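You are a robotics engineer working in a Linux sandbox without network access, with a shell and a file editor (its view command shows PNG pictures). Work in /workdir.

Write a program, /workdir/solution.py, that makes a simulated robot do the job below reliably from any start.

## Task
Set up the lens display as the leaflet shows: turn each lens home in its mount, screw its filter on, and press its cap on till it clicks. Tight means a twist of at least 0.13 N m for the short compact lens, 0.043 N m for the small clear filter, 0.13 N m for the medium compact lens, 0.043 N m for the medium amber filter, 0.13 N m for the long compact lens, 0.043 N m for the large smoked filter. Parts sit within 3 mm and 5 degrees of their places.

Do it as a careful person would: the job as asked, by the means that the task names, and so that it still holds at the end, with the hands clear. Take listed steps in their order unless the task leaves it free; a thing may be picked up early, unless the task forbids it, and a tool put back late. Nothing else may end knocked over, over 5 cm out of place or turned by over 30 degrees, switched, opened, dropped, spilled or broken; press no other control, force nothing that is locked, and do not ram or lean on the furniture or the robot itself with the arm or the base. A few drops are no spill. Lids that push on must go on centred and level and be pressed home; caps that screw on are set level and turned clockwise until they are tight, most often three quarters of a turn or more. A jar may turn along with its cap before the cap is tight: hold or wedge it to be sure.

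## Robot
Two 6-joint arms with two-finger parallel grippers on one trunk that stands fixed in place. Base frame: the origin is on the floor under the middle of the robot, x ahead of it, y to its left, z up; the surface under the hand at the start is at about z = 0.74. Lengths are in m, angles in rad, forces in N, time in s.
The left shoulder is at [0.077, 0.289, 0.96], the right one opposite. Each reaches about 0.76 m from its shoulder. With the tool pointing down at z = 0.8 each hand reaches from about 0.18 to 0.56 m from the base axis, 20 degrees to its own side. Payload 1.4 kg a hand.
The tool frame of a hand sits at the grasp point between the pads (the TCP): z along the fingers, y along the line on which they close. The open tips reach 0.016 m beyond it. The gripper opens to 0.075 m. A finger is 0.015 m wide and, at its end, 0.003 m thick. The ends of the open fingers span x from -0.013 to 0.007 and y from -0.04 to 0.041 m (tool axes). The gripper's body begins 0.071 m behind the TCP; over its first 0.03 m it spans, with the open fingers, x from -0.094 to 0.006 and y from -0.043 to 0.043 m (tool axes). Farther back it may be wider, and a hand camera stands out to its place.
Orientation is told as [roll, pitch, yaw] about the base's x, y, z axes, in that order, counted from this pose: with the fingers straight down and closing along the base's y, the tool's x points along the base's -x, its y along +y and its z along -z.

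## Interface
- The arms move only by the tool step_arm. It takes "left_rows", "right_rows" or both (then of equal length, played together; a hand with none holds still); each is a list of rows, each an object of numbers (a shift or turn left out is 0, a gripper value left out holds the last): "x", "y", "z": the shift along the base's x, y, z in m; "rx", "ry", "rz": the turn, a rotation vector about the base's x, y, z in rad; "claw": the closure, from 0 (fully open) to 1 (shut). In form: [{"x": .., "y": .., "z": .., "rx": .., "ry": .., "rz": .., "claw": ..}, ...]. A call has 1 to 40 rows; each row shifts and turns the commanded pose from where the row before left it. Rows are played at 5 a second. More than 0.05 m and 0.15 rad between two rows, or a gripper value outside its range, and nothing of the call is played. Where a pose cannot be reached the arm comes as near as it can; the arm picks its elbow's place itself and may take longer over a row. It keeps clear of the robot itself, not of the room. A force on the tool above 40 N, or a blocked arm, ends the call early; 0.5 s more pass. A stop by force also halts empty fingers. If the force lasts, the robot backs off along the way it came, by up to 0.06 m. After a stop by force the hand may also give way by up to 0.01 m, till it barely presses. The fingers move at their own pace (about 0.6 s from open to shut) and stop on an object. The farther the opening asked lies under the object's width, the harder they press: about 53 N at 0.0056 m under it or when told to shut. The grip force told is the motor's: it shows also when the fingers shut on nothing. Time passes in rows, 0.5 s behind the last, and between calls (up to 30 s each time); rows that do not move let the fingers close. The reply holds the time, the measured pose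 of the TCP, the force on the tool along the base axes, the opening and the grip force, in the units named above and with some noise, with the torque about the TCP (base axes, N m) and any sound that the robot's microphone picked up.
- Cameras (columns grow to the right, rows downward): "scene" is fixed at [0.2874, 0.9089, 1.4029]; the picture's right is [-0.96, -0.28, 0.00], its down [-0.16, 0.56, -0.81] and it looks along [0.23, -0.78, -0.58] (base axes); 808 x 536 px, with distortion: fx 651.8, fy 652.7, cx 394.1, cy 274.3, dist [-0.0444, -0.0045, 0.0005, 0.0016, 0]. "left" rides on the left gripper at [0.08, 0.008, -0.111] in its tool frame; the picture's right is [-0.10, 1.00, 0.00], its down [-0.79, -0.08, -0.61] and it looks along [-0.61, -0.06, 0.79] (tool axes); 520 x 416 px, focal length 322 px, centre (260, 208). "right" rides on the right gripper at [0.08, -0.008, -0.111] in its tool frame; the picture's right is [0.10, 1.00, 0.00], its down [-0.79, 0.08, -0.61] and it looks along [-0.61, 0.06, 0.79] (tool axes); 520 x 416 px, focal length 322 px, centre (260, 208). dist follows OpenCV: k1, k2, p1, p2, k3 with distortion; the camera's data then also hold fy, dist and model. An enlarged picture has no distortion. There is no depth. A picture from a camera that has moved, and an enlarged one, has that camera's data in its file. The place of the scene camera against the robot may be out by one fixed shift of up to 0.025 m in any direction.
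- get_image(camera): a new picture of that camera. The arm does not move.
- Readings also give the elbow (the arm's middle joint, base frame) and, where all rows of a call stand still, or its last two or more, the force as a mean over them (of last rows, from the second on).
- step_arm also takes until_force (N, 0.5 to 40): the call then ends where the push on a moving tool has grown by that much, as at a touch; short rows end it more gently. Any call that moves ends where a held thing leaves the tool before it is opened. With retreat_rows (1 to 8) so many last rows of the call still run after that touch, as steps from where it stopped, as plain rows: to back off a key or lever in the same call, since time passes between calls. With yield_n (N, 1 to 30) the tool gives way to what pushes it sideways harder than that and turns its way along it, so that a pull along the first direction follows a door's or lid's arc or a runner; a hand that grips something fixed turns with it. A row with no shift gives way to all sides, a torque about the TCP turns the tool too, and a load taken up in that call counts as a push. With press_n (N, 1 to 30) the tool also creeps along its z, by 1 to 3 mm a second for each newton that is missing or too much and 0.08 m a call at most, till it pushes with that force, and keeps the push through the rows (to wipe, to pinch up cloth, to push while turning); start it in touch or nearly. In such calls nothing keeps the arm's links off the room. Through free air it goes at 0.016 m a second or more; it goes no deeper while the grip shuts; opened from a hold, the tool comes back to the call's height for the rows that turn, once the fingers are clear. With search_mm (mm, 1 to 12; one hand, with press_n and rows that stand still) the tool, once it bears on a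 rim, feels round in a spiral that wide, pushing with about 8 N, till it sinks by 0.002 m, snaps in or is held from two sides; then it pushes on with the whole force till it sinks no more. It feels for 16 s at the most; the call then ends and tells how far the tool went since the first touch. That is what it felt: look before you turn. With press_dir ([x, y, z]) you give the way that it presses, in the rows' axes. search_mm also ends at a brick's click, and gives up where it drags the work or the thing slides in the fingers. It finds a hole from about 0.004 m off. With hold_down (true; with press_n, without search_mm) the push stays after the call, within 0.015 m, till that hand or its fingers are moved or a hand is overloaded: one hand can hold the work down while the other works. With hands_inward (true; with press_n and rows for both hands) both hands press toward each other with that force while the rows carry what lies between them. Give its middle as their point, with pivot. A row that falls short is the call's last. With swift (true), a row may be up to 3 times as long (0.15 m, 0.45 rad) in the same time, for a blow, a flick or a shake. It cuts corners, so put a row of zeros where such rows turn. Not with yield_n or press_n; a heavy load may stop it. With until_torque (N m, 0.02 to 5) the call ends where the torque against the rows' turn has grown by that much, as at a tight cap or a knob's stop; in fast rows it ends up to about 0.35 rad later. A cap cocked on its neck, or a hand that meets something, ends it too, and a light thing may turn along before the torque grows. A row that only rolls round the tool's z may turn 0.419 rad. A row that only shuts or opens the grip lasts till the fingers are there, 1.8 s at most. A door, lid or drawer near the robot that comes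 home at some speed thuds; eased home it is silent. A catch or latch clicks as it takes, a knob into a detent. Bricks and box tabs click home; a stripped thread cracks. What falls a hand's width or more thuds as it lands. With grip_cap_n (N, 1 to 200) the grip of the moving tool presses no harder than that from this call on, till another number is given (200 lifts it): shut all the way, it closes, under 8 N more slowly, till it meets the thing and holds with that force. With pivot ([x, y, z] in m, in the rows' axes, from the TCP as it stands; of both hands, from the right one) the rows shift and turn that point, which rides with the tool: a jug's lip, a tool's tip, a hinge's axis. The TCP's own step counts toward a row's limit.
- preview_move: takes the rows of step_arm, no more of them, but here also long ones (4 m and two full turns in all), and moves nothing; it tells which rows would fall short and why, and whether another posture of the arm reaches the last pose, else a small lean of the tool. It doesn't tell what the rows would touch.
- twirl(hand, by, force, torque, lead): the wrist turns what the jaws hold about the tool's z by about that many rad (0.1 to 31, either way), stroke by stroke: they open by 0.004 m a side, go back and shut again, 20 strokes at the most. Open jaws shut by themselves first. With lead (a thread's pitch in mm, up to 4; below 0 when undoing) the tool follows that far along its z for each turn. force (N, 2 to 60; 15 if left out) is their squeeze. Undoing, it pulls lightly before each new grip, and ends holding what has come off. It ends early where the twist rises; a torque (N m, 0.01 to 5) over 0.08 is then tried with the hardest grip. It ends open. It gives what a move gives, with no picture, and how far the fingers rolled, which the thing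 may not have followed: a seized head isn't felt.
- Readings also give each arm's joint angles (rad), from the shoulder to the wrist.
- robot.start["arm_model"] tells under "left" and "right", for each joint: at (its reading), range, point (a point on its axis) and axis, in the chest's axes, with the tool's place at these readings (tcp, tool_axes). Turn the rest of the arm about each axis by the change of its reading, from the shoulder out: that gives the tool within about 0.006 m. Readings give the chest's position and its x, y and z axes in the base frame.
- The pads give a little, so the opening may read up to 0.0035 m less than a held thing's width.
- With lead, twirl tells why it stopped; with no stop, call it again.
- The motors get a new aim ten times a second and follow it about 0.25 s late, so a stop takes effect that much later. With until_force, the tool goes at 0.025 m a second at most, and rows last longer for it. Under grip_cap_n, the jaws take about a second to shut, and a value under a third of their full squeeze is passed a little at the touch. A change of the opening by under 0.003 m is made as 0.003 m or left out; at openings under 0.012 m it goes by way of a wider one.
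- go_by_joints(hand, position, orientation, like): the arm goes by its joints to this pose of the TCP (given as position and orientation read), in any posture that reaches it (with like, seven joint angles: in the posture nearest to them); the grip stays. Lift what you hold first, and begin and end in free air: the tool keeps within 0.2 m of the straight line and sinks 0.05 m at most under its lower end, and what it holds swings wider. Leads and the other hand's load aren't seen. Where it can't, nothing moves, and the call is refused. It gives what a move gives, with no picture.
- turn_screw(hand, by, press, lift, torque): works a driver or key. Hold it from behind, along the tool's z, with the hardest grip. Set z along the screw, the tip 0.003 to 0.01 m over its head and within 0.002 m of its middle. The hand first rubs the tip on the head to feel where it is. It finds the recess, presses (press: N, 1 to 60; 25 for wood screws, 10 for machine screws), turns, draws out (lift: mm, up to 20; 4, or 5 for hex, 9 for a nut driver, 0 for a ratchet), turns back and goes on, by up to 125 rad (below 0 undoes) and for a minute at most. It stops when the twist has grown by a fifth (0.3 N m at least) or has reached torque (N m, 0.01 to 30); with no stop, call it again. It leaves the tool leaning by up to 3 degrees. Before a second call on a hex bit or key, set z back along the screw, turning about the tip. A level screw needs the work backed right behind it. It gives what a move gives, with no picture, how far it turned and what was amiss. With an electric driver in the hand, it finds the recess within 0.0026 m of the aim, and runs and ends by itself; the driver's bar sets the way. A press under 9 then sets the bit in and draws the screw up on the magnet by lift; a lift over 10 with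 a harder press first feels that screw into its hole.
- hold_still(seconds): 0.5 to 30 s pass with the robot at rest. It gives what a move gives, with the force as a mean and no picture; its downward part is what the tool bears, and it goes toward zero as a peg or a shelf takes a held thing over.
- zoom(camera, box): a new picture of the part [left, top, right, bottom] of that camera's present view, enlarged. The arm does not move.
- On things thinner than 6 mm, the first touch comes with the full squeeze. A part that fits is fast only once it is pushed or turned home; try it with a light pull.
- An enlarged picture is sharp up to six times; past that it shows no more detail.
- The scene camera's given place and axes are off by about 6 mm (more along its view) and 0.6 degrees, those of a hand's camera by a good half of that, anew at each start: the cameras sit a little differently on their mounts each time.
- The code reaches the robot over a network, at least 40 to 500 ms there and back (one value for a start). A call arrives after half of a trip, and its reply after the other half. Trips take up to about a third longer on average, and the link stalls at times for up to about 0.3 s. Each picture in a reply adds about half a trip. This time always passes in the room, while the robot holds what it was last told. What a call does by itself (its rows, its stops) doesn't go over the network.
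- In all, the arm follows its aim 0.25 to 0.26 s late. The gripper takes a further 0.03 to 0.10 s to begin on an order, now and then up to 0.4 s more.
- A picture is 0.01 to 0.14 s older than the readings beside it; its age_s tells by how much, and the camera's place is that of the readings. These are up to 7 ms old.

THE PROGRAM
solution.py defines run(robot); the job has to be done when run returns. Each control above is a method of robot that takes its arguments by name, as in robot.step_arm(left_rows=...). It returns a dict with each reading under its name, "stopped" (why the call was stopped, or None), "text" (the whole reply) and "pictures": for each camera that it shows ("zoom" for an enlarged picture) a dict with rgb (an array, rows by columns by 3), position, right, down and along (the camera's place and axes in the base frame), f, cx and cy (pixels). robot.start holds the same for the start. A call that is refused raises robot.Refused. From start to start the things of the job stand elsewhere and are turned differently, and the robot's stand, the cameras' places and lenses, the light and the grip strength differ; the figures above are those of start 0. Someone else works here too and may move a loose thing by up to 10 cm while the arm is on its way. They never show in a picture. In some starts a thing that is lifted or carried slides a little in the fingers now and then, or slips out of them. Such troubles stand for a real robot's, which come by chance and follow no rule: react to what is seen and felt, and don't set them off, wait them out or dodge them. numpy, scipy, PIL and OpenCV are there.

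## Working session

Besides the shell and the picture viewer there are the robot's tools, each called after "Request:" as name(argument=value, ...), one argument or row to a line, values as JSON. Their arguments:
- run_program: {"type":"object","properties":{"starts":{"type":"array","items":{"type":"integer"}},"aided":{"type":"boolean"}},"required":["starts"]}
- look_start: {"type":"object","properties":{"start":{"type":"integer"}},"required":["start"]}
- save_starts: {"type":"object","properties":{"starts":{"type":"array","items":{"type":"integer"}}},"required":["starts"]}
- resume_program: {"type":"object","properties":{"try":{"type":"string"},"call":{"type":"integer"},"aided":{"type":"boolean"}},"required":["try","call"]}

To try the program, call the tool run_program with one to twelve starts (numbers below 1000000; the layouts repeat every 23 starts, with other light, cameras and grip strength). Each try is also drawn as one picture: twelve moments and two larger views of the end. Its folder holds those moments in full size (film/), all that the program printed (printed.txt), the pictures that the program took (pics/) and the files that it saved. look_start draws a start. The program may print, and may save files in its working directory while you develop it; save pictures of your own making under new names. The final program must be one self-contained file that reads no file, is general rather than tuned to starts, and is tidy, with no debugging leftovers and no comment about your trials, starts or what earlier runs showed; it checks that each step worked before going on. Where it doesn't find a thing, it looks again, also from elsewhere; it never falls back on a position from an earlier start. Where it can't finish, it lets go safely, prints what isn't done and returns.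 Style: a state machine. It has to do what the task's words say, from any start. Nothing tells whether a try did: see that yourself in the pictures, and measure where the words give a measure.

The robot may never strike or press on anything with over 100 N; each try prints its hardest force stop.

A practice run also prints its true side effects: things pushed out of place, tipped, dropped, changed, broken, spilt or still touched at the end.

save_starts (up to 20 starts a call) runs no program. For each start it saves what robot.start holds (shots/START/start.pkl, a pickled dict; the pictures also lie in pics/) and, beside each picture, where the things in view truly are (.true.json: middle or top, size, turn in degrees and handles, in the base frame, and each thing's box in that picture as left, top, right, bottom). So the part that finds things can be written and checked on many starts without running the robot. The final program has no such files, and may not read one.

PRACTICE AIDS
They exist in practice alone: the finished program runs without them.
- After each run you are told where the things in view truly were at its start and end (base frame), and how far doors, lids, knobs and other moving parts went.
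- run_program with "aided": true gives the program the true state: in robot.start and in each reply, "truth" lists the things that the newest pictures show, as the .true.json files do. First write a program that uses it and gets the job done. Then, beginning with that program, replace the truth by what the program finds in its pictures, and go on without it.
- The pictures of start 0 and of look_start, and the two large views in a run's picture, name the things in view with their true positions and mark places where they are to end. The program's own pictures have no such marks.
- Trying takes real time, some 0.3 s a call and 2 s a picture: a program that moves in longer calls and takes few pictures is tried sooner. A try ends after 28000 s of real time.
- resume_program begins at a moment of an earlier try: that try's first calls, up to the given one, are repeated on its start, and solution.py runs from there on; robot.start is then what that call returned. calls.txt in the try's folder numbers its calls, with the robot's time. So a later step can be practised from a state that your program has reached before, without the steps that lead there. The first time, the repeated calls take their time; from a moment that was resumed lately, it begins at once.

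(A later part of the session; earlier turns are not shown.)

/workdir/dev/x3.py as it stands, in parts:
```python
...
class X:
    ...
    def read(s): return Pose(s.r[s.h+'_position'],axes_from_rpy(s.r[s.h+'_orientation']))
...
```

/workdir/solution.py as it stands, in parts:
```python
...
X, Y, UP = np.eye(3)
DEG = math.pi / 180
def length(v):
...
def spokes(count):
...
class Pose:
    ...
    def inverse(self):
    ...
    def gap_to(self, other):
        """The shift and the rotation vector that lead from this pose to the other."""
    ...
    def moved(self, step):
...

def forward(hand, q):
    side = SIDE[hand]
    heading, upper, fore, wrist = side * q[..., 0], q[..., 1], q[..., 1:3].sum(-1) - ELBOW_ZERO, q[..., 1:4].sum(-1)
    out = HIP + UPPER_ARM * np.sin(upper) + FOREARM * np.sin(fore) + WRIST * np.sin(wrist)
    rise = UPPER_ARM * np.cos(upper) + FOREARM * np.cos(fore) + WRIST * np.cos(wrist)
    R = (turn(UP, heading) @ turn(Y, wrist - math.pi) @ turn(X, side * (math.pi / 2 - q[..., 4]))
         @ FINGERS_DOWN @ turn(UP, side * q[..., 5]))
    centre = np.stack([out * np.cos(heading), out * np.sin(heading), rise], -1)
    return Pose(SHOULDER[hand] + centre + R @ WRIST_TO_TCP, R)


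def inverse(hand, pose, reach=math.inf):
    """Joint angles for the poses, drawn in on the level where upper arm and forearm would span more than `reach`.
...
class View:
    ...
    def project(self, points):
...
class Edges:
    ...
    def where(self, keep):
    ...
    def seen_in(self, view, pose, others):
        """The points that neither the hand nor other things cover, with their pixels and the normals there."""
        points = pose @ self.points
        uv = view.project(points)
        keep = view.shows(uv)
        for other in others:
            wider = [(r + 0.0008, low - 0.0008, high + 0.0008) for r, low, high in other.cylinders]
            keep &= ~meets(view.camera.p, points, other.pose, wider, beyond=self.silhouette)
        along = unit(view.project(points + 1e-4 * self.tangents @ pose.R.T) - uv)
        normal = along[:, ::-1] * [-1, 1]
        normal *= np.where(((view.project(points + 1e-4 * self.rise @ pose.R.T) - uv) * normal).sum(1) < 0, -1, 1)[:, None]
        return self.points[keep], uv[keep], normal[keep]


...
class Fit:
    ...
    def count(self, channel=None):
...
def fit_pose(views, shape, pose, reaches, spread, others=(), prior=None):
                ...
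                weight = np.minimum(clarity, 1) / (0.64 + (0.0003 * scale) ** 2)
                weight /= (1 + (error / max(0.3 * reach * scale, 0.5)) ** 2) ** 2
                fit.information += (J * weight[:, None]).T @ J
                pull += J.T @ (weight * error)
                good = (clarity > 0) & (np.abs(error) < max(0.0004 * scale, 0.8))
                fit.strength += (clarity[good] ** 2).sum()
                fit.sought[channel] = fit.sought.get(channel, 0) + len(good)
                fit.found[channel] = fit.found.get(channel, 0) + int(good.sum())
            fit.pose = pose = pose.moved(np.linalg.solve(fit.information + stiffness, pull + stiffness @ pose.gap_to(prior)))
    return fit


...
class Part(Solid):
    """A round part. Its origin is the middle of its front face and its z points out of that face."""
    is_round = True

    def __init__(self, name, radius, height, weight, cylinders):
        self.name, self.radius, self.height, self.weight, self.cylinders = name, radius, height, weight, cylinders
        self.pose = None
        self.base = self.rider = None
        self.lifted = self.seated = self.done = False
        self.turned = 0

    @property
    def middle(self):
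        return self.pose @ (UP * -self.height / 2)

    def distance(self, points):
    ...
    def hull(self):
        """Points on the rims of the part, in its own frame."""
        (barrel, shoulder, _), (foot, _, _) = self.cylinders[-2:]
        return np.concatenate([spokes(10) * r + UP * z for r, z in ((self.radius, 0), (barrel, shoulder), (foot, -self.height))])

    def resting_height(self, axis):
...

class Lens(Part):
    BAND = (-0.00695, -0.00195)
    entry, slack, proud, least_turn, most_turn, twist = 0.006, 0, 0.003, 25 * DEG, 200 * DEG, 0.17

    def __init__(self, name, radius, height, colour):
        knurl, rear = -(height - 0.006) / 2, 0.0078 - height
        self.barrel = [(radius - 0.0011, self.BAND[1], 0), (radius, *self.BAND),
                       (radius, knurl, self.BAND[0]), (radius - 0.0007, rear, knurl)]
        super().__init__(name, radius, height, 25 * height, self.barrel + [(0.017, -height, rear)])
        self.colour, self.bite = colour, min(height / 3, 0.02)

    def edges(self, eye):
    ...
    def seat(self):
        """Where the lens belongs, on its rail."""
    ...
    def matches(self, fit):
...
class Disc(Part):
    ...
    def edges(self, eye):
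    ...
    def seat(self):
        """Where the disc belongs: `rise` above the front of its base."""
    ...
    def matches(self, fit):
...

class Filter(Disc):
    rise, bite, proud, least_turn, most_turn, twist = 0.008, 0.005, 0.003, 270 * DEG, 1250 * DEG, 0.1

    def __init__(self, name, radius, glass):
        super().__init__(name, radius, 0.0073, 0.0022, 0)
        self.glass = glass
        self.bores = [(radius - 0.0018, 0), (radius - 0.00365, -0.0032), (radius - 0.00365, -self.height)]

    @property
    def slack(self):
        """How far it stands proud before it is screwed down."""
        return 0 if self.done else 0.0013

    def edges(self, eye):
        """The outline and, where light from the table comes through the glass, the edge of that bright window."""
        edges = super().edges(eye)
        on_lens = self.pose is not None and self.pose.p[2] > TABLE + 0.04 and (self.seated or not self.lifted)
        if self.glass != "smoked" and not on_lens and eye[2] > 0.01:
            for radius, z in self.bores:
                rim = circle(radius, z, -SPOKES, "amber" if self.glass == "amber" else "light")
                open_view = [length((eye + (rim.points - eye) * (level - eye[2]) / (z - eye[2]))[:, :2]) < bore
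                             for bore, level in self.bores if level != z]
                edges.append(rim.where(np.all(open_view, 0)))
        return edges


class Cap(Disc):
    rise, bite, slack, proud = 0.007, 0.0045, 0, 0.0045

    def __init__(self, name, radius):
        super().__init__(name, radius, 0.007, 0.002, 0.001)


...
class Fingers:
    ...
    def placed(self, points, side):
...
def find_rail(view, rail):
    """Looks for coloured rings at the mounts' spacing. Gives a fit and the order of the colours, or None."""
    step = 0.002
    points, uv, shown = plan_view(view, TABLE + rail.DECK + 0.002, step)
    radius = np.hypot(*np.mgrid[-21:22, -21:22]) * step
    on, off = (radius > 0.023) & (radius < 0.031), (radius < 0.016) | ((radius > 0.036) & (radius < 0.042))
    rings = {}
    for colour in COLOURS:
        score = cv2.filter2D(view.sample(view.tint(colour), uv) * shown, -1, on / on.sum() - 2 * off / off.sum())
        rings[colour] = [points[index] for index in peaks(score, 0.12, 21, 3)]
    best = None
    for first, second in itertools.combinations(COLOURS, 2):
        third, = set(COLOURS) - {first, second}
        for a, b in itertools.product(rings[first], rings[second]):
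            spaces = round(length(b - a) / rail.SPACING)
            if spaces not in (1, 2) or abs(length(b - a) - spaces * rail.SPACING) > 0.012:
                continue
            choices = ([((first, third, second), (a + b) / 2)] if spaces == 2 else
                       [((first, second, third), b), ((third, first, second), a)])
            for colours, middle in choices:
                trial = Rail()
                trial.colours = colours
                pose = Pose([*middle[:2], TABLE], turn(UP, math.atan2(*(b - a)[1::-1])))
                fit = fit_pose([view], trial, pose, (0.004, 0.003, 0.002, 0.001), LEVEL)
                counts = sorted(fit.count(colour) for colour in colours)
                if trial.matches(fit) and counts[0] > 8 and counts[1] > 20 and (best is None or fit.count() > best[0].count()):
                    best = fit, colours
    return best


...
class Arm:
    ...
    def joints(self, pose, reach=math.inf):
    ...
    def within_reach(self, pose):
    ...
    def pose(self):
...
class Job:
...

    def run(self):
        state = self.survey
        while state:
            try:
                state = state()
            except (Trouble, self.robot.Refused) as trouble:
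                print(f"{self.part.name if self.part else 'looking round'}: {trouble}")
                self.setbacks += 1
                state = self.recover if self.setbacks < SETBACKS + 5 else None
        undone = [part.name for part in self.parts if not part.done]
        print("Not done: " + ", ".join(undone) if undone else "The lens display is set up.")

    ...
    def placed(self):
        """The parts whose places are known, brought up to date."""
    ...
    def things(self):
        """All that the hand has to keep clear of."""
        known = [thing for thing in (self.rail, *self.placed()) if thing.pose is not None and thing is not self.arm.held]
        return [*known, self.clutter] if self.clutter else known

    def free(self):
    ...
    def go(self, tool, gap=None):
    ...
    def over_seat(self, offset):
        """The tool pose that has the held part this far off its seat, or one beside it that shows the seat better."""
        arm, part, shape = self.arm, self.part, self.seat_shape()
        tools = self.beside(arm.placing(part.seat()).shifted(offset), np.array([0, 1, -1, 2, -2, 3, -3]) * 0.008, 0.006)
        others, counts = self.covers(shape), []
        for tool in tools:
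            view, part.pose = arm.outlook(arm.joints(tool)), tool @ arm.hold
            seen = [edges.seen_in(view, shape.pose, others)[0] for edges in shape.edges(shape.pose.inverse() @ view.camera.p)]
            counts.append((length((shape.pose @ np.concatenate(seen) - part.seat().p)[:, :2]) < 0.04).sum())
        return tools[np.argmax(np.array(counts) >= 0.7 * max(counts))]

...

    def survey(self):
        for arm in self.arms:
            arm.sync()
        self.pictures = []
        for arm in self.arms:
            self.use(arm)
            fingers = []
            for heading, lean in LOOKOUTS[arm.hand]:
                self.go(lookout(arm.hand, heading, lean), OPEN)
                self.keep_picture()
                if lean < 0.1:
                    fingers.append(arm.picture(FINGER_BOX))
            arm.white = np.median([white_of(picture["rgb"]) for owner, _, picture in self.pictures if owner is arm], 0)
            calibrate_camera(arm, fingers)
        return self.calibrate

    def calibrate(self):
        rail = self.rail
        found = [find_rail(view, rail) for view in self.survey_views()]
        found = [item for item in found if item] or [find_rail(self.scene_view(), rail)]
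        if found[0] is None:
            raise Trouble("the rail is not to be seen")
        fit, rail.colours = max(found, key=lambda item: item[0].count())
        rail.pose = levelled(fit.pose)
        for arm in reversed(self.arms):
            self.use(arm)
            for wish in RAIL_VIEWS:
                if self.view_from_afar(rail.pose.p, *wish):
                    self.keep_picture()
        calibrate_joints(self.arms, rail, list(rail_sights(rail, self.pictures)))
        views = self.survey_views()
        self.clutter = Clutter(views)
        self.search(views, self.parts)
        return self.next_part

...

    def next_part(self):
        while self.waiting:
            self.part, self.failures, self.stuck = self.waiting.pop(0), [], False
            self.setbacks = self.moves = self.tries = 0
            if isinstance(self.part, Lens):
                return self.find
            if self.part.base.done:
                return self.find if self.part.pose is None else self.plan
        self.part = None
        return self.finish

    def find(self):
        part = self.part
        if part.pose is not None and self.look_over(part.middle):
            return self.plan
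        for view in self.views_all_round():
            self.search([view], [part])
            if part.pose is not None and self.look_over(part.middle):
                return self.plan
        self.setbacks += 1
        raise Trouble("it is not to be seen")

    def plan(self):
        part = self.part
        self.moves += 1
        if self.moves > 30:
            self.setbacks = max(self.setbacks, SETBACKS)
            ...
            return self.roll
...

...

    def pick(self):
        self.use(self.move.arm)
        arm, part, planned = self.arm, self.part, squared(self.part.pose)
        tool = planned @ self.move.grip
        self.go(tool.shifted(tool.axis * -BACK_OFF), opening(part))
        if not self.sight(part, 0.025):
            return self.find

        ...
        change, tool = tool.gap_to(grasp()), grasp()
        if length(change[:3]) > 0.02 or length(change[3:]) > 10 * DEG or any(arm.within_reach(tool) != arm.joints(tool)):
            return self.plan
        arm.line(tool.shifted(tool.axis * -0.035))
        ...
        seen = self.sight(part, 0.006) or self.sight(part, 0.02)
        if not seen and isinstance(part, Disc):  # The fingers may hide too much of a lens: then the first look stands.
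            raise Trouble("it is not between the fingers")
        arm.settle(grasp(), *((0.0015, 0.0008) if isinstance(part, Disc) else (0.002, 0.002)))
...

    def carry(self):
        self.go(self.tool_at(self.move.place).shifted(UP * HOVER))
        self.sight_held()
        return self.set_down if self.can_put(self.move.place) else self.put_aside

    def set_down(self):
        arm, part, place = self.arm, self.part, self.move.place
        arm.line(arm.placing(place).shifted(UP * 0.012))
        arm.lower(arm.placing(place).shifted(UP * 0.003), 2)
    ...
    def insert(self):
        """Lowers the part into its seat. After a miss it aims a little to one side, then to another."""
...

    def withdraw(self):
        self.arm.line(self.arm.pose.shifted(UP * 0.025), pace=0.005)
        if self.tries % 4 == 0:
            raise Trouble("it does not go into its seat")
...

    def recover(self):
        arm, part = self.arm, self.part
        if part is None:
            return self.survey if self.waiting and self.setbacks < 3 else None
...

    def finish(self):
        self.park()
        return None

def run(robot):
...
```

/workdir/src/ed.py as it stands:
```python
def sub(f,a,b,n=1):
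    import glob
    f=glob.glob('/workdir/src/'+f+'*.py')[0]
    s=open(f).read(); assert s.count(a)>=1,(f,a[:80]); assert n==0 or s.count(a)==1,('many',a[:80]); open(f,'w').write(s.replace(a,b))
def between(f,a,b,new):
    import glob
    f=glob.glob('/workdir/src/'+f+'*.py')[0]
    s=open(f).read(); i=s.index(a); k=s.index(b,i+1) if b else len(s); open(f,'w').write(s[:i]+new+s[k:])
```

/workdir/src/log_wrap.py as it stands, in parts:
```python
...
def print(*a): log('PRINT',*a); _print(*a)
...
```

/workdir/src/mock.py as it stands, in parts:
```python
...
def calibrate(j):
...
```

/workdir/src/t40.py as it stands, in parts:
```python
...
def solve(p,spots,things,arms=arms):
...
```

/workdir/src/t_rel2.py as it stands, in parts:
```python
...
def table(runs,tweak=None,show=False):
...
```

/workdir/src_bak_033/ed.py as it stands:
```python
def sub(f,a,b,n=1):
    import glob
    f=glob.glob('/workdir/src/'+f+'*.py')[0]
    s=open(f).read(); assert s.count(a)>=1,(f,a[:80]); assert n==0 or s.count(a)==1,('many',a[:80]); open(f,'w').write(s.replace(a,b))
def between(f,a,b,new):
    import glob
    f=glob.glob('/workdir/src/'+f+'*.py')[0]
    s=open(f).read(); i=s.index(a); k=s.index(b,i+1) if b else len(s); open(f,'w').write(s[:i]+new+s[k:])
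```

```bash
cd /workdir; cp -r src src_bak_038; cd src; awk 'length>120{print FILENAME":"FNR": "length}' p[0-9]_*.py; python - <<'E'
import re,glob,ast
s=''.join(open(f).read() for f in sorted(glob.glob('/workdir/src/p[0-9]_*.py')))
t=ast.parse(s)
names=set()
for n in ast.walk(t):
    if isinstance(n,(ast.FunctionDef,ast.ClassDef)): names.add(n.name)
    if isinstance(n,ast.Name) and isinstance(n.ctx,ast.Store): names.add(n.id)
    if isinstance(n,ast.Attribute) and isinstance(n.ctx,ast.Store): names.add(n.attr)
    if isinstance(n,ast.arg): names.add(n.arg)
for n in sorted(names):
    if len(re.findall(r'\b'+re.escape(n)+r'\b',s))<2: print('unused',n)
# no-docstring functions
k=[n.name for n in ast.walk(t) if isinstance(n,(ast.FunctionDef,ast.ClassDef)) and not ast.get_docstring(n) and n.end_lineno-n.lineno>7]
print(k)
E
python -m pyflakes --version 2>&1 | head -1; cat drop_disc.py
```

```text
p2_vision.py:111: 123
p2_vision.py:214: 125
p3_things.py:51: 129
p4_finders.py:57: 127
p7_job.py:89: 121
p7_job.py:321: 126
p7_job.py:512: 121
unused __getitem__
unused __matmul__
['forward', 'Lens', 'Filter', 'edges', 'edges', 'edges', '__init__', '__init__', 'note', 'errors', '__init__', 'run', 'survey', 'calibrate', 'next_part', 'find', 'plan', 'pick', 'set_down', 'recover']
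python3.13: No module named pyflakes

# practice only: let go of a part in mid carry, to exercise the recovery
import random
DROPS={}
_getattr=Spy.__getattr__
def _dropping(s,name):
    call=_getattr(s,name)
    if name!='step_arm': return call
    def c(**k):
        j=CUR['job']; a=j.arm
        if a and a.held and not a.held.seated and CUR.get('going') and a.held.name not in DROPS and isinstance(a.held,DROP_KIND):
            rows=k[a.hand+'_rows']; rnd=random.Random(int(a.q.sum()*1e6))
            if len(rows)>4:
                DROPS[a.held.name]=1; n=rnd.randrange(len(rows)-2); rows=[dict(r) for r in rows[:n+3]]; rows[n]['claw']=0.0
                r=call(**dict(k,**{a.hand+'_rows':rows})); log('   DROP at row',n,'of',len(k[a.hand+'_rows']),'z',r[a.hand+'_position'][2])
                r=s.go_by_joints(hand=a.hand,position=r[a.hand+'_position'],orientation=r[a.hand+'_orientation'],like=r[a.hand+'_joint angles'])
                return dict(r,stopped='test: the held thing left the tool')
        return call(**k)
    return c
Spy.__getattr__=_dropping
wrap(Job,'go',lambda *a,**k:CUR.update(going=False),lambda *a,**k:CUR.update(going=True))
DROP_KIND=Disc
```

```bash
cd /workdir/src; python - <<'E'
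from ed import *
sub('p2','''        normal *= np.where(((view.project(points + 1e-4 * self.rise @ pose.R.T) - uv) * normal).sum(1) < 0, -1, 1)[:, None]
''','''        rise = view.project(points + 1e-4 * self.rise @ pose.R.T) - uv
        normal *= np.where((rise * normal).sum(1) < 0, -1, 1)[:, None]
''')
sub('p2','''            fit.pose = pose = pose.moved(np.linalg.solve(fit.information + stiffness, pull + stiffness @ pose.gap_to(prior)))
''','''            step = np.linalg.solve(fit.information + stiffness, pull + stiffness @ pose.gap_to(prior))
            fit.pose = pose = pose.moved(step)
''')
sub('p3','''        return np.concatenate([spokes(10) * r + UP * z for r, z in ((self.radius, 0), (barrel, shoulder), (foot, -self.height))])
''','''        rims = (self.radius, 0), (barrel, shoulder), (foot, -self.height)
        return np.concatenate([spokes(10) * r + UP * z for r, z in rims])
''')
sub('p4','''                if trial.matches(fit) and counts[0] > 8 and counts[1] > 20 and (best is None or fit.count() > best[0].count()):
''','''                all_three = trial.matches(fit) and counts[0] > 8 and counts[1] > 20
                if all_three and (best is None or fit.count() > best[0].count()):
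''')
sub('p7','''        known = [thing for thing in (self.rail, *self.placed()) if thing.pose is not None and thing is not self.arm.held]
''','''        known = [thing for thing in (self.rail, *self.placed())
                 if thing.pose is not None and thing is not self.arm.held]
''')
sub('p7','''            seen = [edges.seen_in(view, shape.pose, others)[0] for edges in shape.edges(shape.pose.inverse() @ view.camera.p)]
''','''            eye = shape.pose.inverse() @ view.camera.p
            seen = [edges.seen_in(view, shape.pose, others)[0] for edges in shape.edges(eye)]
''')
sub('p7','''        if length(change[:3]) > 0.02 or length(change[3:]) > 10 * DEG or any(arm.within_reach(tool) != arm.joints(tool)):
''','''        out_of_reach = any(arm.within_reach(tool) != arm.joints(tool))
        if length(change[:3]) > 0.02 or length(change[3:]) > 10 * DEG or out_of_reach:
''')
sub('p7','''        if not seen and isinstance(part, Disc):  # The fingers may hide too much of a lens: then the first look stands.
''','''        if not seen and isinstance(part, Disc):
''')
sub('p7','''    def pick(self):
''','''    def pick(self):
        """Takes the part as planned, after a look from above and one from between the fingers.

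        If the fingers hide too much of a lens, the first look stands.
        """
''')
sub('p7','''    def survey(self):
''','''    def survey(self):
        """Has each hand look the table over and calibrates its camera on its own fingers."""
''')
sub('p7','''    def calibrate(self):
''','''    def calibrate(self):
        """Finds the rail, calibrates both arms on it, and then finds the parts in the pictures taken so far."""
''')
sub('p7','''    def next_part(self):
''','''    def next_part(self):
        """Turns to the next part whose base is ready for it."""
''')
sub('p7','''    def find(self):
''','''    def find(self):
        """Looks for the part where it was last seen, and failing that all round."""
''')
sub('p7','''    def plan(self):
''','''    def plan(self):
        """Chooses the arm and the grip, and whether the part has to be set down on the way."""
''')
sub('p7','''    def carry(self):
''','''    def carry(self):
        """Takes the held part over its place on the table."""
''')
sub('p7','''    def set_down(self):
''','''    def set_down(self):
        """Lowers the held part till the table bears it, and lets go."""
''')
sub('p7','''    def withdraw(self):
''','''    def withdraw(self):
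        """Lifts a part that has missed its seat."""
''')
sub('p7','''    def recover(self):
''','''    def recover(self):
        """Frees the hand after a setback and goes on from what is then to be seen; gives a part up after many."""
''')
sub('p7','''    def finish(self):
''','''    def finish(self):
        """Takes the hand clear of the display."""
''')
sub('p7','''    def run(self):
''','''    def run(self):
        """Steps through the states; a step that fails leads to `recover`."""
''')
sub('p1','''def forward(hand, q):
''','''def forward(hand, q):
    """Tool poses for joint angles."""
''')
sub('p3','''class Lens(Part):
''','''class Lens(Part):
    """A dark barrel with a coloured band near its front and a bayonet at its rear."""
''')
sub('p3','''class Filter(Disc):
''','''class Filter(Disc):
    """A dark ring with a glass in it and a thread under it."""
''')
sub('p3','''class Cap(Disc):
''','''class Cap(Disc):
    """A dark, lettered disc that snaps into its filter."""
''')
sub('p3','''    """A round part. Its origin is the middle of its front face and its z points out of that face."""
''','''    """A round part. Its origin is the middle of its front face and its z points out of that face.

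    Each kind tells how far behind that face it is gripped (`bite`), how deep it goes into its seat (`entry`), how
    high it may stand and still count as entered (`proud`) and, if it is turned, the torque that halts a stroke
    (`twist`) and the range of turn within which it must come tight.
    """
''')
E
awk 'length>120{print FILENAME":"FNR": "length}' p[0-9]_*.py; timeout 500 python mock.py 1 >/tmp/mock.txt 2>&1; tail -3 /tmp/mock.txt; python build.py final; python -c "import sys; sys.path.insert(0,'/workdir'); import solution"; grep -n "truth\|open(\|print(" /workdir/solution.py
```

```text
long lens: it does not come tight
Not done: long lens, smoked filter, large cap
 813  994.9 PRINT Not done: long lens, smoked filter, large cap
2122 lines
1469:                print(f"{self.part.name if self.part else 'looking round'}: {trouble}")
1473:        print("Not done: " + ", ".join(undone) if undone else "The lens display is set up.")
```

Request:
run_program(
  starts=[100,101,102,103,104,105,106,107,108,109,110,111],
)

```text
start 100: the program ran to its end; ended at 1734 s after 1224 calls; force stops 0; side effects: none; picture: runs/038_start100/film.png
truly, at the start (base frame, m): lens display rail middle [0.474, 0.027, 0.752], turned -172.0 degrees; short compact lens middle [0.691, 0.035, 0.76], turned -12.0 degrees; small clear filter middle [0.463, -0.388, 0.759], turned -109.0 degrees; small pinch cap middle [0.524, -0.294, 0.759], turned -104.0 degrees; medium compact lens middle [0.566, 0.386, 0.767], turned -86.0 degrees; medium amber filter middle [0.432, -0.231, 0.759], turned -89.0 degrees; medium pinch cap middle [0.539, -0.373, 0.759], turned -90.0 degrees; long compact lens middle [0.644, 0.165, 0.769], turned 12.0 degrees; large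 smoked filter middle [0.448, -0.309, 0.759], turned -69.0 degrees; large pinch cap middle [0.509, -0.216, 0.759], turned -76.0 degrees; filter board middle [0.486, -0.302, 0.747], turned -79.0 degrees; lens holder middle [0.585, 0.27, 0.747], turned -122.0 degrees
truly, at the end (base frame, m): lens display rail middle [0.474, 0.027, 0.752], turned -172.0 degrees; short compact lens middle [0.567, 0.031, 0.778], turned -112.0 degrees; small clear filter middle [0.567, 0.031, 0.801], turned -39.0 degrees; small pinch cap middle [0.567, 0.031, 0.808], turned -74.0 degrees; medium compact lens middle [0.476, 0.018, 0.785], turned 162.0 degrees; medium amber filter middle [0.476, 0.018, 0.815], turned -60.0 degrees; medium pinch cap middle [0.476, 0.018, 0.822], turned -41.0 degrees; long compact lens middle [0.384, 0.005, 0.797], turned -77.0 degrees; large smoked filter middle [0.384, 0.005, 0.839], turned 31.0 degrees; large pinch cap middle [0.384, 0.005, 0.846], turned -46.0 degrees; filter board middle [0.486, -0.302, 0.747], turned -79.0 degrees
smoked filter: it is not to be seen on its seat
smoked filter: it is not to be seen on its seat
The lens display is set up.

start 101: the program ran to its end; ended at 1377 s after 1028 calls; force stops 0; side effects: none; picture: runs/038_start101/film.png
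truly, at the start (base frame, m): lens display rail middle [0.512, 0.101, 0.752], turned -17.0 degrees; short compact lens middle [0.476, 0.41, 0.764], turned -101.0 degrees; small clear filter middle [0.5, -0.309, 0.759], turned -64.0 degrees; small pinch cap middle [0.477, -0.2, 0.759], turned -59.0 degrees; medium compact lens middle [0.66, 0.303, 0.767], turned -149.0 degrees; medium amber filter middle [0.367, -0.219, 0.759], turned -44.0 degrees; medium pinch cap middle [0.543, -0.244, 0.759], turned -45.0 degrees; long compact lens middle [0.673, 0.437, 0.769], turned -52.0 degrees; large smoked filter middle [0.433, -0.264, 0.759], turned -24.0 degrees; large pinch cap middle [0.411, -0.155, 0.759], turned -31.0 degrees; lens holder middle [0.516, 0.375, 0.747], turned -112.0 degrees; filter board middle [0.455, -0.232, 0.747], turned -34.0 degrees
truly, at the end (base frame, m): lens display rail middle [0.512, 0.101, 0.752], turned -17.0 degrees; short compact lens middle [0.427, 0.137, 0.778], turned 159.0 degrees; small clear filter middle [0.427, 0.137, 0.801], turned -14.0 degrees; small pinch cap middle [0.427, 0.137, 0.808], turned -19.0 degrees; medium compact lens middle [0.514, 0.11, 0.785], turned 120.0 degrees; medium amber filter middle [0.514, 0.11, 0.815], turned -21.0 degrees; medium pinch cap middle [0.514, 0.11, 0.822], turned -15.0 degrees; long compact lens middle [0.602, 0.083, 0.797], turned 56.0 degrees; large smoked filter middle [0.602, 0.083, 0.839], turned 16.0 degrees; large pinch cap middle [0.602, 0.083, 0.846], turned -1.0 degrees; lens holder middle [0.516, 0.375, 0.747], turned -112.0 degrees; filter board middle [0.455, -0.232, 0.747], turned -34.0 degrees
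smoked filter: the hand does not get to its place
The lens display is set up.

start 102: the program ran to its end; ended at 1425 s after 1067 calls; force stops 0; side effects: none; picture: runs/038_start102/film.png
truly, at the start (base frame, m): lens display rail middle [0.518, 0.132, 0.752], turned 155.0 degrees; short compact lens middle [0.436, 0.516, 0.76], turned -112.0 degrees; small clear filter middle [0.516, -0.228, 0.759], turned -84.0 degrees; small pinch cap middle [0.533, -0.118, 0.759], turned -79.0 degrees; medium compact lens middle [0.666, 0.304, 0.767], turned 121.0 degrees; medium amber filter middle [0.423, -0.098, 0.759], turned -64.0 degrees; medium pinch cap middle [0.58, -0.183, 0.759], turned -65.0 degrees; long compact lens middle [0.546, 0.307, 0.769], turned 50.0 degrees; large smoked filter middle [0.47, -0.163, 0.759], turned -44.0 degrees; large pinch cap middle [0.486, -0.053, 0.759], turned -51.0 degrees; filter board middle [0.501, -0.141, 0.747], turned -54.0 degrees; lens holder middle [0.535, 0.42, 0.747], turned -122.0 degrees
truly, at the end (base frame, m): lens display rail middle [0.518, 0.132, 0.752], turned 155.0 degrees; short compact lens middle [0.598, 0.085, 0.778], turned 141.0 degrees; small clear filter middle [0.598, 0.085, 0.801], turned -34.0 degrees; small pinch cap middle [0.598, 0.085, 0.808], turned -40.0 degrees; medium compact lens middle [0.514, 0.124, 0.785], turned 10.0 degrees; medium amber filter middle [0.514, 0.124, 0.815], turned -35.0 degrees; medium pinch cap middle [0.514, 0.124, 0.822], turned -38.0 degrees; long compact lens middle [0.431, 0.163, 0.797], turned -15.0 degrees; large smoked filter middle [0.431, 0.163, 0.839], turned -14.0 degrees; large pinch cap middle [0.431, 0.163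, 0.846], turned -31.0 degrees; lens holder middle [0.535, 0.42, 0.747], turned -122.0 degrees
The lens display is set up.

start 103: the program ran to its end; ended at 1316 s after 946 calls; force stops 0; side effects: none; picture: runs/038_start103/film.png
truly, at the start (base frame, m): lens display rail middle [0.416, 0.201, 0.752], turned 139.0 degrees; short compact lens middle [0.323, 0.383, 0.76], turned -24.0 degrees; small clear filter middle [0.448, -0.235, 0.759], turned -87.0 degrees; small pinch cap middle [0.47, -0.126, 0.759], turned -82.0 degrees; medium compact lens middle [0.635, 0.068, 0.767], turned 100.0 degrees; medium amber filter middle [0.361, -0.101, 0.759], turned -67.0 degrees; medium pinch cap middle [0.514, -0.193, 0.759], turned -68.0 degrees; long compact lens middle [0.607, 0.434, 0.769], turned -171.0 degrees; large smoked filter middle [0.405, -0.168, 0.759], turned -47.0 degrees; large pinch cap middle [0.426, -0.059, 0.759], turned -54.0 degrees; filter board middle [0.437, -0.147, 0.747], turned -57.0 degrees
truly, at the end (base frame, m): lens display rail middle [0.416, 0.201, 0.752], turned 139.0 degrees; medium compact lens middle [0.41, 0.194, 0.785], turned -21.0 degrees; medium amber filter middle [0.41, 0.194, 0.815], turned -27.0 degrees; medium pinch cap middle [0.41, 0.194, 0.822], turned -19.0 degrees; long compact lens middle [0.341, 0.255, 0.797], turned 102.0 degrees; large smoked filter middle [0.341, 0.255, 0.839], turned -35.0 degrees; large pinch cap middle [0.341, 0.255, 0.846], turned -14.0 degrees; lens holder middle [0.535, 0.47, 0.747], turned -122.0 degrees
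The lens display is set up.

start 104: the program ran to its end; ended at 1727 s after 1183 calls; force stops 0; side effects: none; picture: runs/038_start104/film.png
truly, at the start (base frame, m): lens display rail middle [0.503, 0.071, 0.752], turned -174.0 degrees; short compact lens middle [0.355, 0.189, 0.76], turned 10.0 degrees; small clear filter middle [0.437, -0.282, 0.759], turned -103.0 degrees; small pinch cap middle [0.489, -0.183, 0.759], turned -98.0 degrees; medium compact lens middle [0.7, 0.376, 0.767], turned 97.0 degrees; medium amber filter middle [0.391, -0.129, 0.759], turned -83.0 degrees; medium pinch cap middle [0.512, -0.26, 0.759], turned -84.0 degrees; long compact lens middle [0.588, 0.268, 0.769], turned 115.0 degrees; large smoked filter middle [0.414, -0.206, 0.759], turned -63.0 degrees; large pinch cap middle [0.465, -0.107, 0.759], turned -70.0 degrees; lens holder middle [0.535, 0.42, 0.747], turned -122.0 degrees; filter board middle [0.451, -0.195, 0.747], turned -73.0 degrees
truly, at the end (base frame, m): lens display rail middle [0.503, 0.071, 0.752], turned -174.0 degrees; short compact lens middle [0.595, 0.071, 0.778], turned -1.0 degrees; small clear filter middle [0.595, 0.071, 0.801], turned -19.0 degrees; small pinch cap middle [0.595, 0.071, 0.808], turned -78.0 degrees; medium compact lens middle [0.504, 0.062, 0.785], turned 6.0 degrees; medium amber filter middle [0.504, 0.062, 0.815], turned -63.0 degrees; medium pinch cap middle [0.504, 0.062, 0.822], turned -55.0 degrees; long compact lens middle [0.412, 0.053, 0.797], turned -69.0 degrees; large smoked filter middle [0.412, 0.053, 0.839], turned -41.0 degrees; large pinch cap middle [0.412, 0.053, 0.846], turned -50.0 degrees; lens holder middle [0.535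, 0.414, 0.747], turned -120.0 degrees; filter board middle [0.451, -0.195, 0.747], turned -73.0 degrees
long lens: the left arm was stopped on its way (stopped in row 10 (left hand): the held thing left the tool; the commanded pose is now the measured one)
long lens: the left arm was stopped on its way (stopped in row 14 (left hand): the held thing left the tool; the commanded pose is now the measured one)
long lens: the left arm was stopped on its way (stopped in row 11 (left hand): the held thing left the tool; the commanded pose is now the measured one)
The lens display is set up.

start 105: the program ran to its end; ended at 1951 s after 1487 calls; force stops 0; side effects: none; picture: runs/038_start105/film.png
truly, at the start (base frame, m): lens display rail middle [0.472, 0.122, 0.752], turned -91.0 degrees; short compact lens middle [0.577, 0.164, 0.76], turned 10.0 degrees; small clear filter middle [0.458, -0.322, 0.759], turned -101.0 degrees; small pinch cap middle [0.505, -0.22, 0.759], turned -96.0 degrees; medium compact lens middle [0.338, 0.274, 0.767], turned 145.0 degrees; medium amber filter middle [0.405, -0.171, 0.759], turned -81.0 degrees; medium pinch cap middle [0.531, -0.296, 0.759], turned -82.0 degrees; long compact lens middle [0.381, 0.481, 0.769], turned 132.0 degrees; large smoked filter middle [0.431, -0.246, 0.759], turned -61.0 degrees; large pinch cap middle [0.478, -0.145, 0.759], turned -68.0 degrees; lens holder middle [0.455, 0.417, 0.747], turned -121.0 degrees; filter board middle [0.468, -0.233, 0.747], turned -71.0 degrees
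truly, at the end (base frame, m): lens display rail middle [0.472, 0.123, 0.752], turned -91.0 degrees; short compact lens middle [0.481, 0.214, 0.778], turned -51.0 degrees; small clear filter middle [0.481, 0.214, 0.801], turned -21.0 degrees; small pinch cap middle [0.481, 0.214, 0.808], turned -36.0 degrees; medium amber filter middle [0.405, -0.171, 0.759], turned -81.0 degrees; medium pinch cap middle [0.531, -0.296, 0.759], turned -82.0 degrees; long compact lens middle [0.48, 0.03, 0.797], turned 106.0 degrees; large smoked filter middle [0.48, 0.03, 0.839], turned -30.0 degrees; large pinch cap middle [0.48, 0.03, 0.846], turned -47.0 degrees; filter board middle [0.468, -0.233, 0.747], turned -71.0 degrees
medium lens: the right arm was stopped on its way (stopped in row 10 (right hand): the held thing left the tool; the commanded pose is now the measured one)
medium lens: it is not in the fingers
medium lens: it is not to be seen
medium lens: it is not to be seen
medium lens: it is not to be seen
medium lens: it is not to be seen
smoked filter: the hand does not get to its place
Not done: medium lens, amber filter, medium cap

start 106: the program ran to its end; ended at 2023 s after 1249 calls; force stops 0; side effects: none; picture: runs/038_start106/film.png
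truly, at the start (base frame, m): lens display rail middle [0.54, 0.056, 0.752], turned 15.0 degrees; short compact lens middle [0.458, 0.399, 0.76], turned 44.0 degrees; small clear filter middle [0.529, -0.363, 0.759], turned -77.0 degrees; small pinch cap middle [0.532, -0.251, 0.759], turned -72.0 degrees; medium compact lens middle [0.767, 0.374, 0.767], turned -167.0 degrees; medium amber filter middle [0.42, -0.246, 0.759], turned -57.0 degrees; medium pinch cap middle [0.586, -0.31, 0.759], turned -58.0 degrees; long compact lens middle [0.652, 0.249, 0.769], turned -147.0 degrees; large smoked filter middle [0.475, -0.304, 0.759], turned -37.0 degrees; large pinch cap middle [0.477, -0.193, 0.759], turned -44.0 degrees; lens holder middle [0.585, 0.37, 0.747], turned -122.0 degrees; filter board middle [0.503, -0.278, 0.747], turned -47.0 degrees
truly, at the end (base frame, m): lens display rail middle [0.54, 0.057, 0.752], turned 15.0 degrees; short compact lens middle [0.449, 0.041, 0.778], turned -57.0 degrees; small clear filter middle [0.449, 0.041, 0.801], turned -27.0 degrees; small pinch cap middle [0.449, 0.041, 0.808], turned -32.0 degrees; medium compact lens middle [0.537, 0.065, 0.785], turned 83.0 degrees; medium amber filter middle [0.537, 0.065, 0.815], turned 3.0 degrees; medium pinch cap middle [0.537, 0.065, 0.822], turned -18.0 degrees; long compact lens middle [0.626, 0.089, 0.797], turned 119.0 degrees; large smoked filter middle [0.626, 0.089, 0.839], turned 22.0 degrees; large pinch cap middle [0.626, 0.089, 0.846], turned -12.0 degrees; filter board middle [0.503, -0.278, 0.747], turned -47.0 degrees
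long lens: it is not in the fingers
The lens display is set up.

start 107: the program ran to its end; ended at 1533 s after 1124 calls; force stops 0; side effects: none; picture: runs/038_start107/film.png
truly, at the start (base frame, m): lens display rail middle [0.482, 0.132, 0.752], turned -63.0 degrees; short compact lens middle [0.69, 0.419, 0.76], turned 23.0 degrees; small clear filter middle [0.491, -0.263, 0.759], turned -107.0 degrees; small pinch cap middle [0.549, -0.167, 0.759], turned -102.0 degrees; medium compact lens middle [0.601, 0.347, 0.767], turned 95.0 degrees; medium amber filter middle [0.454, -0.108, 0.759], turned -87.0 degrees; medium pinch cap middle [0.567, -0.245, 0.759], turned -88.0 degrees; long compact lens middle [0.681, 0.513, 0.769], turned -92.0 degrees; large smoked filter middle [0.473, -0.185, 0.759], turned -67.0 degrees; large pinch cap middle [0.53, -0.09, 0.759], turned -74.0 degrees; lens holder middle [0.535, 0.42, 0.747], turned -122.0 degrees; filter board middle [0.511, -0.176, 0.747], turned -77.0 degrees
truly, at the end (base frame, m): lens display rail middle [0.482, 0.133, 0.752], turned -63.0 degrees; short compact lens middle [0.449, 0.219, 0.778], turned -87.0 degrees; small clear filter middle [0.449, 0.219, 0.801], turned -27.0 degrees; small pinch cap middle [0.449, 0.219, 0.808], turned -51.0 degrees; medium compact lens middle [0.49, 0.137, 0.785], turned 14.0 degrees; medium amber filter middle [0.49, 0.137, 0.815], turned -57.0 degrees; medium pinch cap middle [0.49, 0.137, 0.822], turned -48.0 degrees; long compact lens middle [0.917, 0.519, 0.769], turned 1.0 degrees; large smoked filter middle [0.473, -0.185, 0.759], turned -67.0 degrees; large pinch cap middle [0.53, -0.09, 0.759], turned -74.0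 degrees; lens holder middle [0.534, 0.419, 0.747], turned -122.0 degrees
long lens: it lies out of reach
long lens: it lies out of reach
long lens: it is not to be seen
long lens: it is not to be seen
long lens: it is not to be seen
long lens: it is not to be seen
Not done: long lens, smoked filter, large cap

start 108: the program ran to its end; ended at 1635 s after 950 calls; force stops 0; side effects: none; picture: runs/038_start108/film.png
truly, at the start (base frame, m): lens display rail middle [0.474, 0.047, 0.752], turned -10.0 degrees; short compact lens middle [0.575, 0.272, 0.76], turned 24.0 degrees; small clear filter middle [0.47, -0.28, 0.759], turned -111.0 degrees; small pinch cap middle [0.534, -0.189, 0.759], turned -106.0 degrees; medium compact lens middle [0.351, 0.242, 0.767], turned -63.0 degrees; medium amber filter middle [0.445, -0.122, 0.759], turned -91.0 degrees; medium pinch cap middle [0.547, -0.268, 0.759], turned -92.0 degrees; long compact lens middle [0.656, 0.465, 0.769], turned 38.0 degrees; large smoked filter middle [0.457, -0.201, 0.759], turned -71.0 degrees; large pinch cap middle [0.522, -0.11, 0.759], turned -78.0 degrees; filter board middle [0.496, -0.195, 0.747], turned -81.0 degrees
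truly, at the end (base frame, m): lens display rail middle [0.474, 0.047, 0.752], turned -10.0 degrees; short compact lens middle [0.385, 0.072, 0.778], turned -77.0 degrees; small clear filter middle [0.385, 0.072, 0.801], turned -71.0 degrees; small pinch cap middle [0.385, 0.072, 0.808], turned -76.0 degrees; medium amber filter middle [0.476, 0.056, 0.815], turned -81.0 degrees; medium pinch cap middle [0.476, 0.056, 0.822], turned -62.0 degrees; long compact lens middle [0.566, 0.04, 0.797], turned -4.0 degrees; large smoked filter middle [0.566, 0.04, 0.839], turned -61.0 degrees; large pinch cap middle [0.566, 0.04, 0.846], turned -68.0 degrees; lens holder middle [0.535, 0.42, 0.747], turned -122.0 degrees
The lens display is set up.

start 109: the program ran to its end; ended at 1588 s after 1062 calls; force stops 0; side effects: none; picture: runs/038_start109/film.png
truly, at the start (base frame, m): lens display rail middle [0.463, 0.007, 0.752], turned -8.0 degrees; short compact lens middle [0.432, 0.202, 0.76], turned 118.0 degrees; small clear filter middle [0.397, -0.352, 0.759], turned -111.0 degrees; small pinch cap middle [0.461, -0.261, 0.759], turned -106.0 degrees; medium compact lens middle [0.643, 0.187, 0.767], turned 169.0 degrees; medium amber filter middle [0.372, -0.194, 0.759], turned -91.0 degrees; medium pinch cap middle [0.474, -0.34, 0.759], turned -92.0 degrees; long compact lens middle [0.638, 0.301, 0.769], turned 158.0 degrees; large smoked filter middle [0.384, -0.273, 0.759], turned -71.0 degrees; large pinch cap middle [0.449, -0.182, 0.759], turned -78.0 degrees; filter board middle [0.423, -0.267, 0.747], turned -81.0 degrees; lens holder middle [0.535, 0.37, 0.747], turned -122.0 degrees
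truly, at the end (base frame, m): lens display rail middle [0.463, 0.008, 0.752], turned -8.0 degrees; short compact lens middle [0.373, 0.029, 0.778], turned 27.0 degrees; small clear filter middle [0.373, 0.029, 0.801], turned -62.0 degrees; small pinch cap middle [0.373, 0.029, 0.808], turned -66.0 degrees; medium compact lens middle [0.464, 0.016, 0.785], turned 77.0 degrees; medium amber filter middle [0.464, 0.016, 0.815], turned -61.0 degrees; medium pinch cap middle [0.464, 0.016, 0.822], turned -42.0 degrees; long compact lens middle [0.556, 0.004, 0.797], turned 104.0 degrees; large smoked filter middle [0.556, 0.004, 0.839], turned 8.0 degrees; large pinch cap middle [0.556, 0.004, 0.846], turned -58.0 degrees; filter board middle [0.423, -0.267, 0.747], turned -81.0 degrees; lens holder middle [0.535, 0.37, 0.747], turned -122.0 degrees
The lens display is set up.

start 110: the program ran to its end; ended at 1487 s after 1137 calls; force stops 0; side effects: none; picture: runs/038_start110/film.png
truly, at the start (base frame, m): lens display rail middle [0.511, 0.025, 0.752], turned 4.0 degrees; short compact lens middle [0.653, 0.187, 0.76], turned 57.0 degrees; small clear filter middle [0.467, -0.32, 0.759], turned -97.0 degrees; small pinch cap middle [0.507, -0.215, 0.759], turned -92.0 degrees; medium compact lens middle [0.37, 0.203, 0.767], turned 53.0 degrees; medium amber filter middle [0.404, -0.172, 0.759], turned -77.0 degrees; medium pinch cap middle [0.539, -0.289, 0.759], turned -78.0 degrees; long compact lens middle [0.737, 0.265, 0.769], turned 91.0 degrees; large smoked filter middle [0.435, -0.246, 0.759], turned -57.0 degrees; large pinch cap middle [0.476, -0.142, 0.759], turned -64.0 degrees; filter board middle [0.471,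 -0.231, 0.747], turned -67.0 degrees
truly, at the end (base frame, m): lens display rail middle [0.51, 0.025, 0.752], turned 4.0 degrees; short compact lens middle [0.418, 0.027, 0.778], turned -34.0 degrees; small clear filter middle [0.418, 0.027, 0.801], turned -47.0 degrees; small pinch cap middle [0.418, 0.027, 0.808], turned -61.0 degrees; medium compact lens middle [0.51, 0.033, 0.785], turned -13.0 degrees; medium amber filter middle [0.51, 0.033, 0.815], turned -57.0 degrees; medium pinch cap middle [0.51, 0.033, 0.822], turned -48.0 degrees; long compact lens middle [0.601, 0.04, 0.797], turned -47.0 degrees; large smoked filter middle [0.601, 0.04, 0.839], turned 12.0 degrees; large pinch cap middle [0.601, 0.04, 0.846], turned -57.0 degrees; lens holder middle [0.535, 0.37, 0.747], turned -122.0 degrees; filter board middle [0.471, -0.231, 0.747], turned -67.0 degrees
smoked filter: the hand does not get to its place
The lens display is set up.

start 111: the program ran to its end; ended at 1746 s after 1176 calls; force stops 0; side effects: none; picture: runs/038_start111/film.png
truly, at the start (base frame, m): lens display rail middle [0.387, 0.103, 0.752], turned -172.0 degrees; short compact lens middle [0.666, 0.278, 0.76], turned 138.0 degrees; small clear filter middle [0.463, -0.287, 0.759], turned -77.0 degrees; small pinch cap middle [0.466, -0.175, 0.759], turned -72.0 degrees; medium compact lens middle [0.432, 0.419, 0.767], turned 112.0 degrees; medium amber filter middle [0.354, -0.169, 0.759], turned -57.0 degrees; medium pinch cap middle [0.52, -0.234, 0.759], turned -58.0 degrees; long compact lens middle [0.56, 0.252, 0.769], turned -172.0 degrees; large smoked filter middle [0.409, -0.228, 0.759], turned -37.0 degrees; large pinch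 cap middle [0.412, -0.116, 0.759], turned -44.0 degrees; lens holder middle [0.535, 0.42, 0.747], turned -122.0 degrees; filter board middle [0.437, -0.201, 0.747], turned -47.0 degrees
truly, at the end (base frame, m): lens display rail middle [0.387, 0.103, 0.752], turned -172.0 degrees; short compact lens middle [0.666, 0.278, 0.76], turned 138.0 degrees; small clear filter middle [0.463, -0.287, 0.759], turned -77.0 degrees; small pinch cap middle [0.466, -0.175, 0.759], turned -72.0 degrees; medium compact lens middle [0.388, 0.094, 0.785], turned 1.0 degrees; medium amber filter middle [0.388, 0.094, 0.815], turned -27.0 degrees; medium pinch cap middle [0.388, 0.094, 0.822], turned -18.0 degrees; long compact lens middle [0.297, 0.081, 0.797], turned -17.0 degrees; large smoked filter middle [0.297, 0.081, 0.839], turned 13.0 degrees; large pinch cap middle [0.297, 0.081, 0.846], turned -14.0 degrees; lens holder middle [0.535, 0.42, 0.747], turned -122.0 degrees; filter board middle [0.437, -0.201, 0.747], turned -47.0 degrees
short lens: it is not to be seen
short lens: it is not to be seen
short lens: it is not to be seen
short lens: it is not to be seen
short lens: it is not to be seen
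Not done: short lens, clear filter, small cap
```

View /workdir/runs/038_start111/film.png

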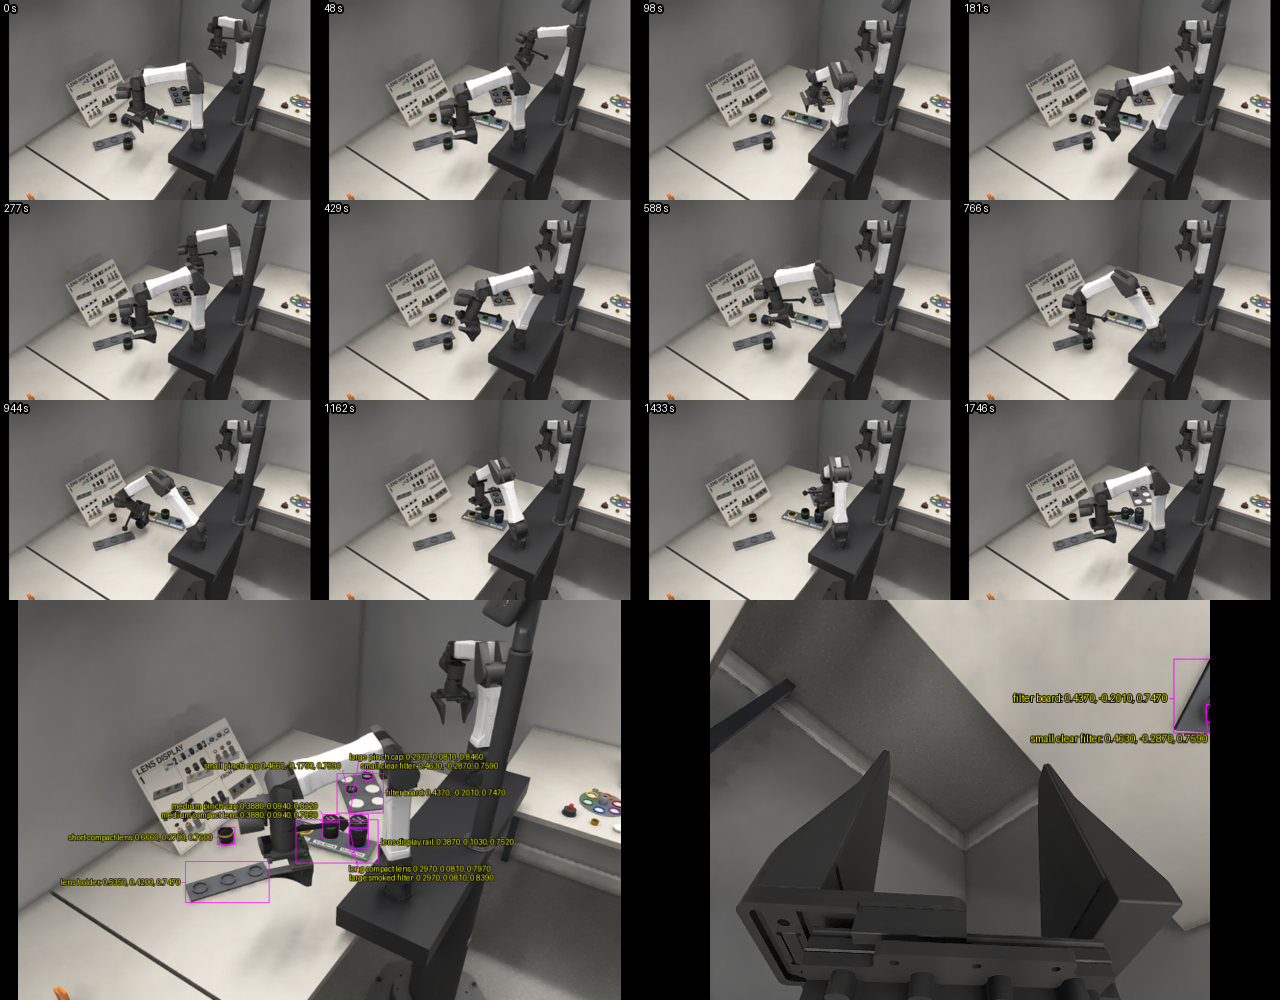

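```bash
cd /workdir/runs/038_start111; ls; ls pics | head -80 | tr '\n' ' '; head -5 calls.txt | cut -c1-200; cat /workdir/src/fv.py
```

```text
calls.txt
film
film.png
pics
printed.txt
solution.py
000_left.json 000_left.png 000_right.json 000_right.png 000_scene.json 000_scene.png 009_left.json 009_left.png 010_zoom.json 010_zoom.png 015_left.json 015_left.png 016_zoom.json 016_zoom.png 021_left.json 021_left.png 026_left.json 026_left.png 031_left.json 031_left.png 038_right.json 038_right.png 039_zoom.json 039_zoom.png 044_right.json 044_right.png 045_zoom.json 045_zoom.png 050_right.json 050_right.png 055_right.json 055_right.png 060_right.json 060_right.png 065_right.json 065_right.png 070_right.json 070_right.png 075_right.json 075_right.png 083_left.json 083_left.png 088_left.json 088_left.png 093_left.json 093_left.png 098_left.json 098_left.png 103_zoom.json 103_zoom.png 1070_zoom.json 1070_zoom.png 1075_zoom.json 1075_zoom.png 1087_zoom.json 1087_zoom.png 108_zoom.json 108_zoom.png 1091_zoom.json 1091_zoom.png 1094_zoom.json 1094_zoom.png 1115_zoom.json 1115_zoom.png 1117_zoom.json 1117_zoom.png 1121_zoom.json 1121_zoom.png 1125_zoom.json 1125_zoom.png 112_left.json 112_left.png 1159_zoom.json 1159_zoom.png 1164_zoom.json 1164_zoom.png 1172_zoom.json 1172_zoom.png 1175_zoom.json 1175_zoom.png 1 0.9 s go_by_joints
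2 1.8 s go_by_joints
3 5.0 s step_arm
4 6.0 s go_by_joints
5 8.1 s step_arm
"""fv.py RUN idx,idx,... [cols] : draws logged fits"""
from dv import *
import zlib
def unplain(o,memo):
    if id(o) in memo: return memo[id(o)]
    if isinstance(o,dict) and '__cls' in o:
        x=object.__new__(globals()[o['__cls']]); memo[id(o)]=x
        for k,v in o.items():
            if k!='__cls': setattr(x,k,unplain(v,memo))
        return x
    if isinstance(o,list): return [unplain(x,memo) for x in o]
    if isinstance(o,tuple): return tuple(unplain(x,memo) for x in o)
    return o
_C={}
def fits(run):
    if run not in _C:
        a,b=run.split('_'); _C.clear(); _C[run]=pickle.load(open(f'/workdir/runs/{int(a):03d}_start{b}/fits.pkl','rb'))
    return _C[run]
def load(run,i):
    F=fits(run)['fits'][i]; j=unplain(pickle.loads(F['job']),{})
    v=View(dict(rgb=cv2.imdecode(F['jpg'],1),f=F['f'],cx=F['centre'][0],cy=F['centre'][1]),Pose(*F['camera']),F['white'],F['screens'])
    sh=j.rail if F['shape']==j.rail.name else next(p for p in j.parts if p.name==F['shape'])
    return F,j,v,sh
def state(run,n,st): return unplain(pickle.loads(fits(run)['snap'][n,st]),{})
if __name__=='__main__':
    ims=[];lab=[]; raw='raw' in sys.argv
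    for a in sys.argv[1:]:
        if ':' not in a: continue
        run,idx=a.split(':')
        for i in idx.split(','):
            F,j,v,sh=load(run,int(i)); oth=[p for p in j.parts if p.pose is not None and not (isinstance(sh,Lens) and p in sh.riders())]
            im=draw(v,[] if F['fit'] is None or raw else [(sh,Pose(*F['fit']))],others=oth,blind=not raw)
            ims.append(cv2.resize(im,(520,416))); lab.append(f"{run}#{i} {F['shape']} {F['ok']}")
    mont(ims,'../v/a.png',min(3,len(ims)),1.0,lab)
```

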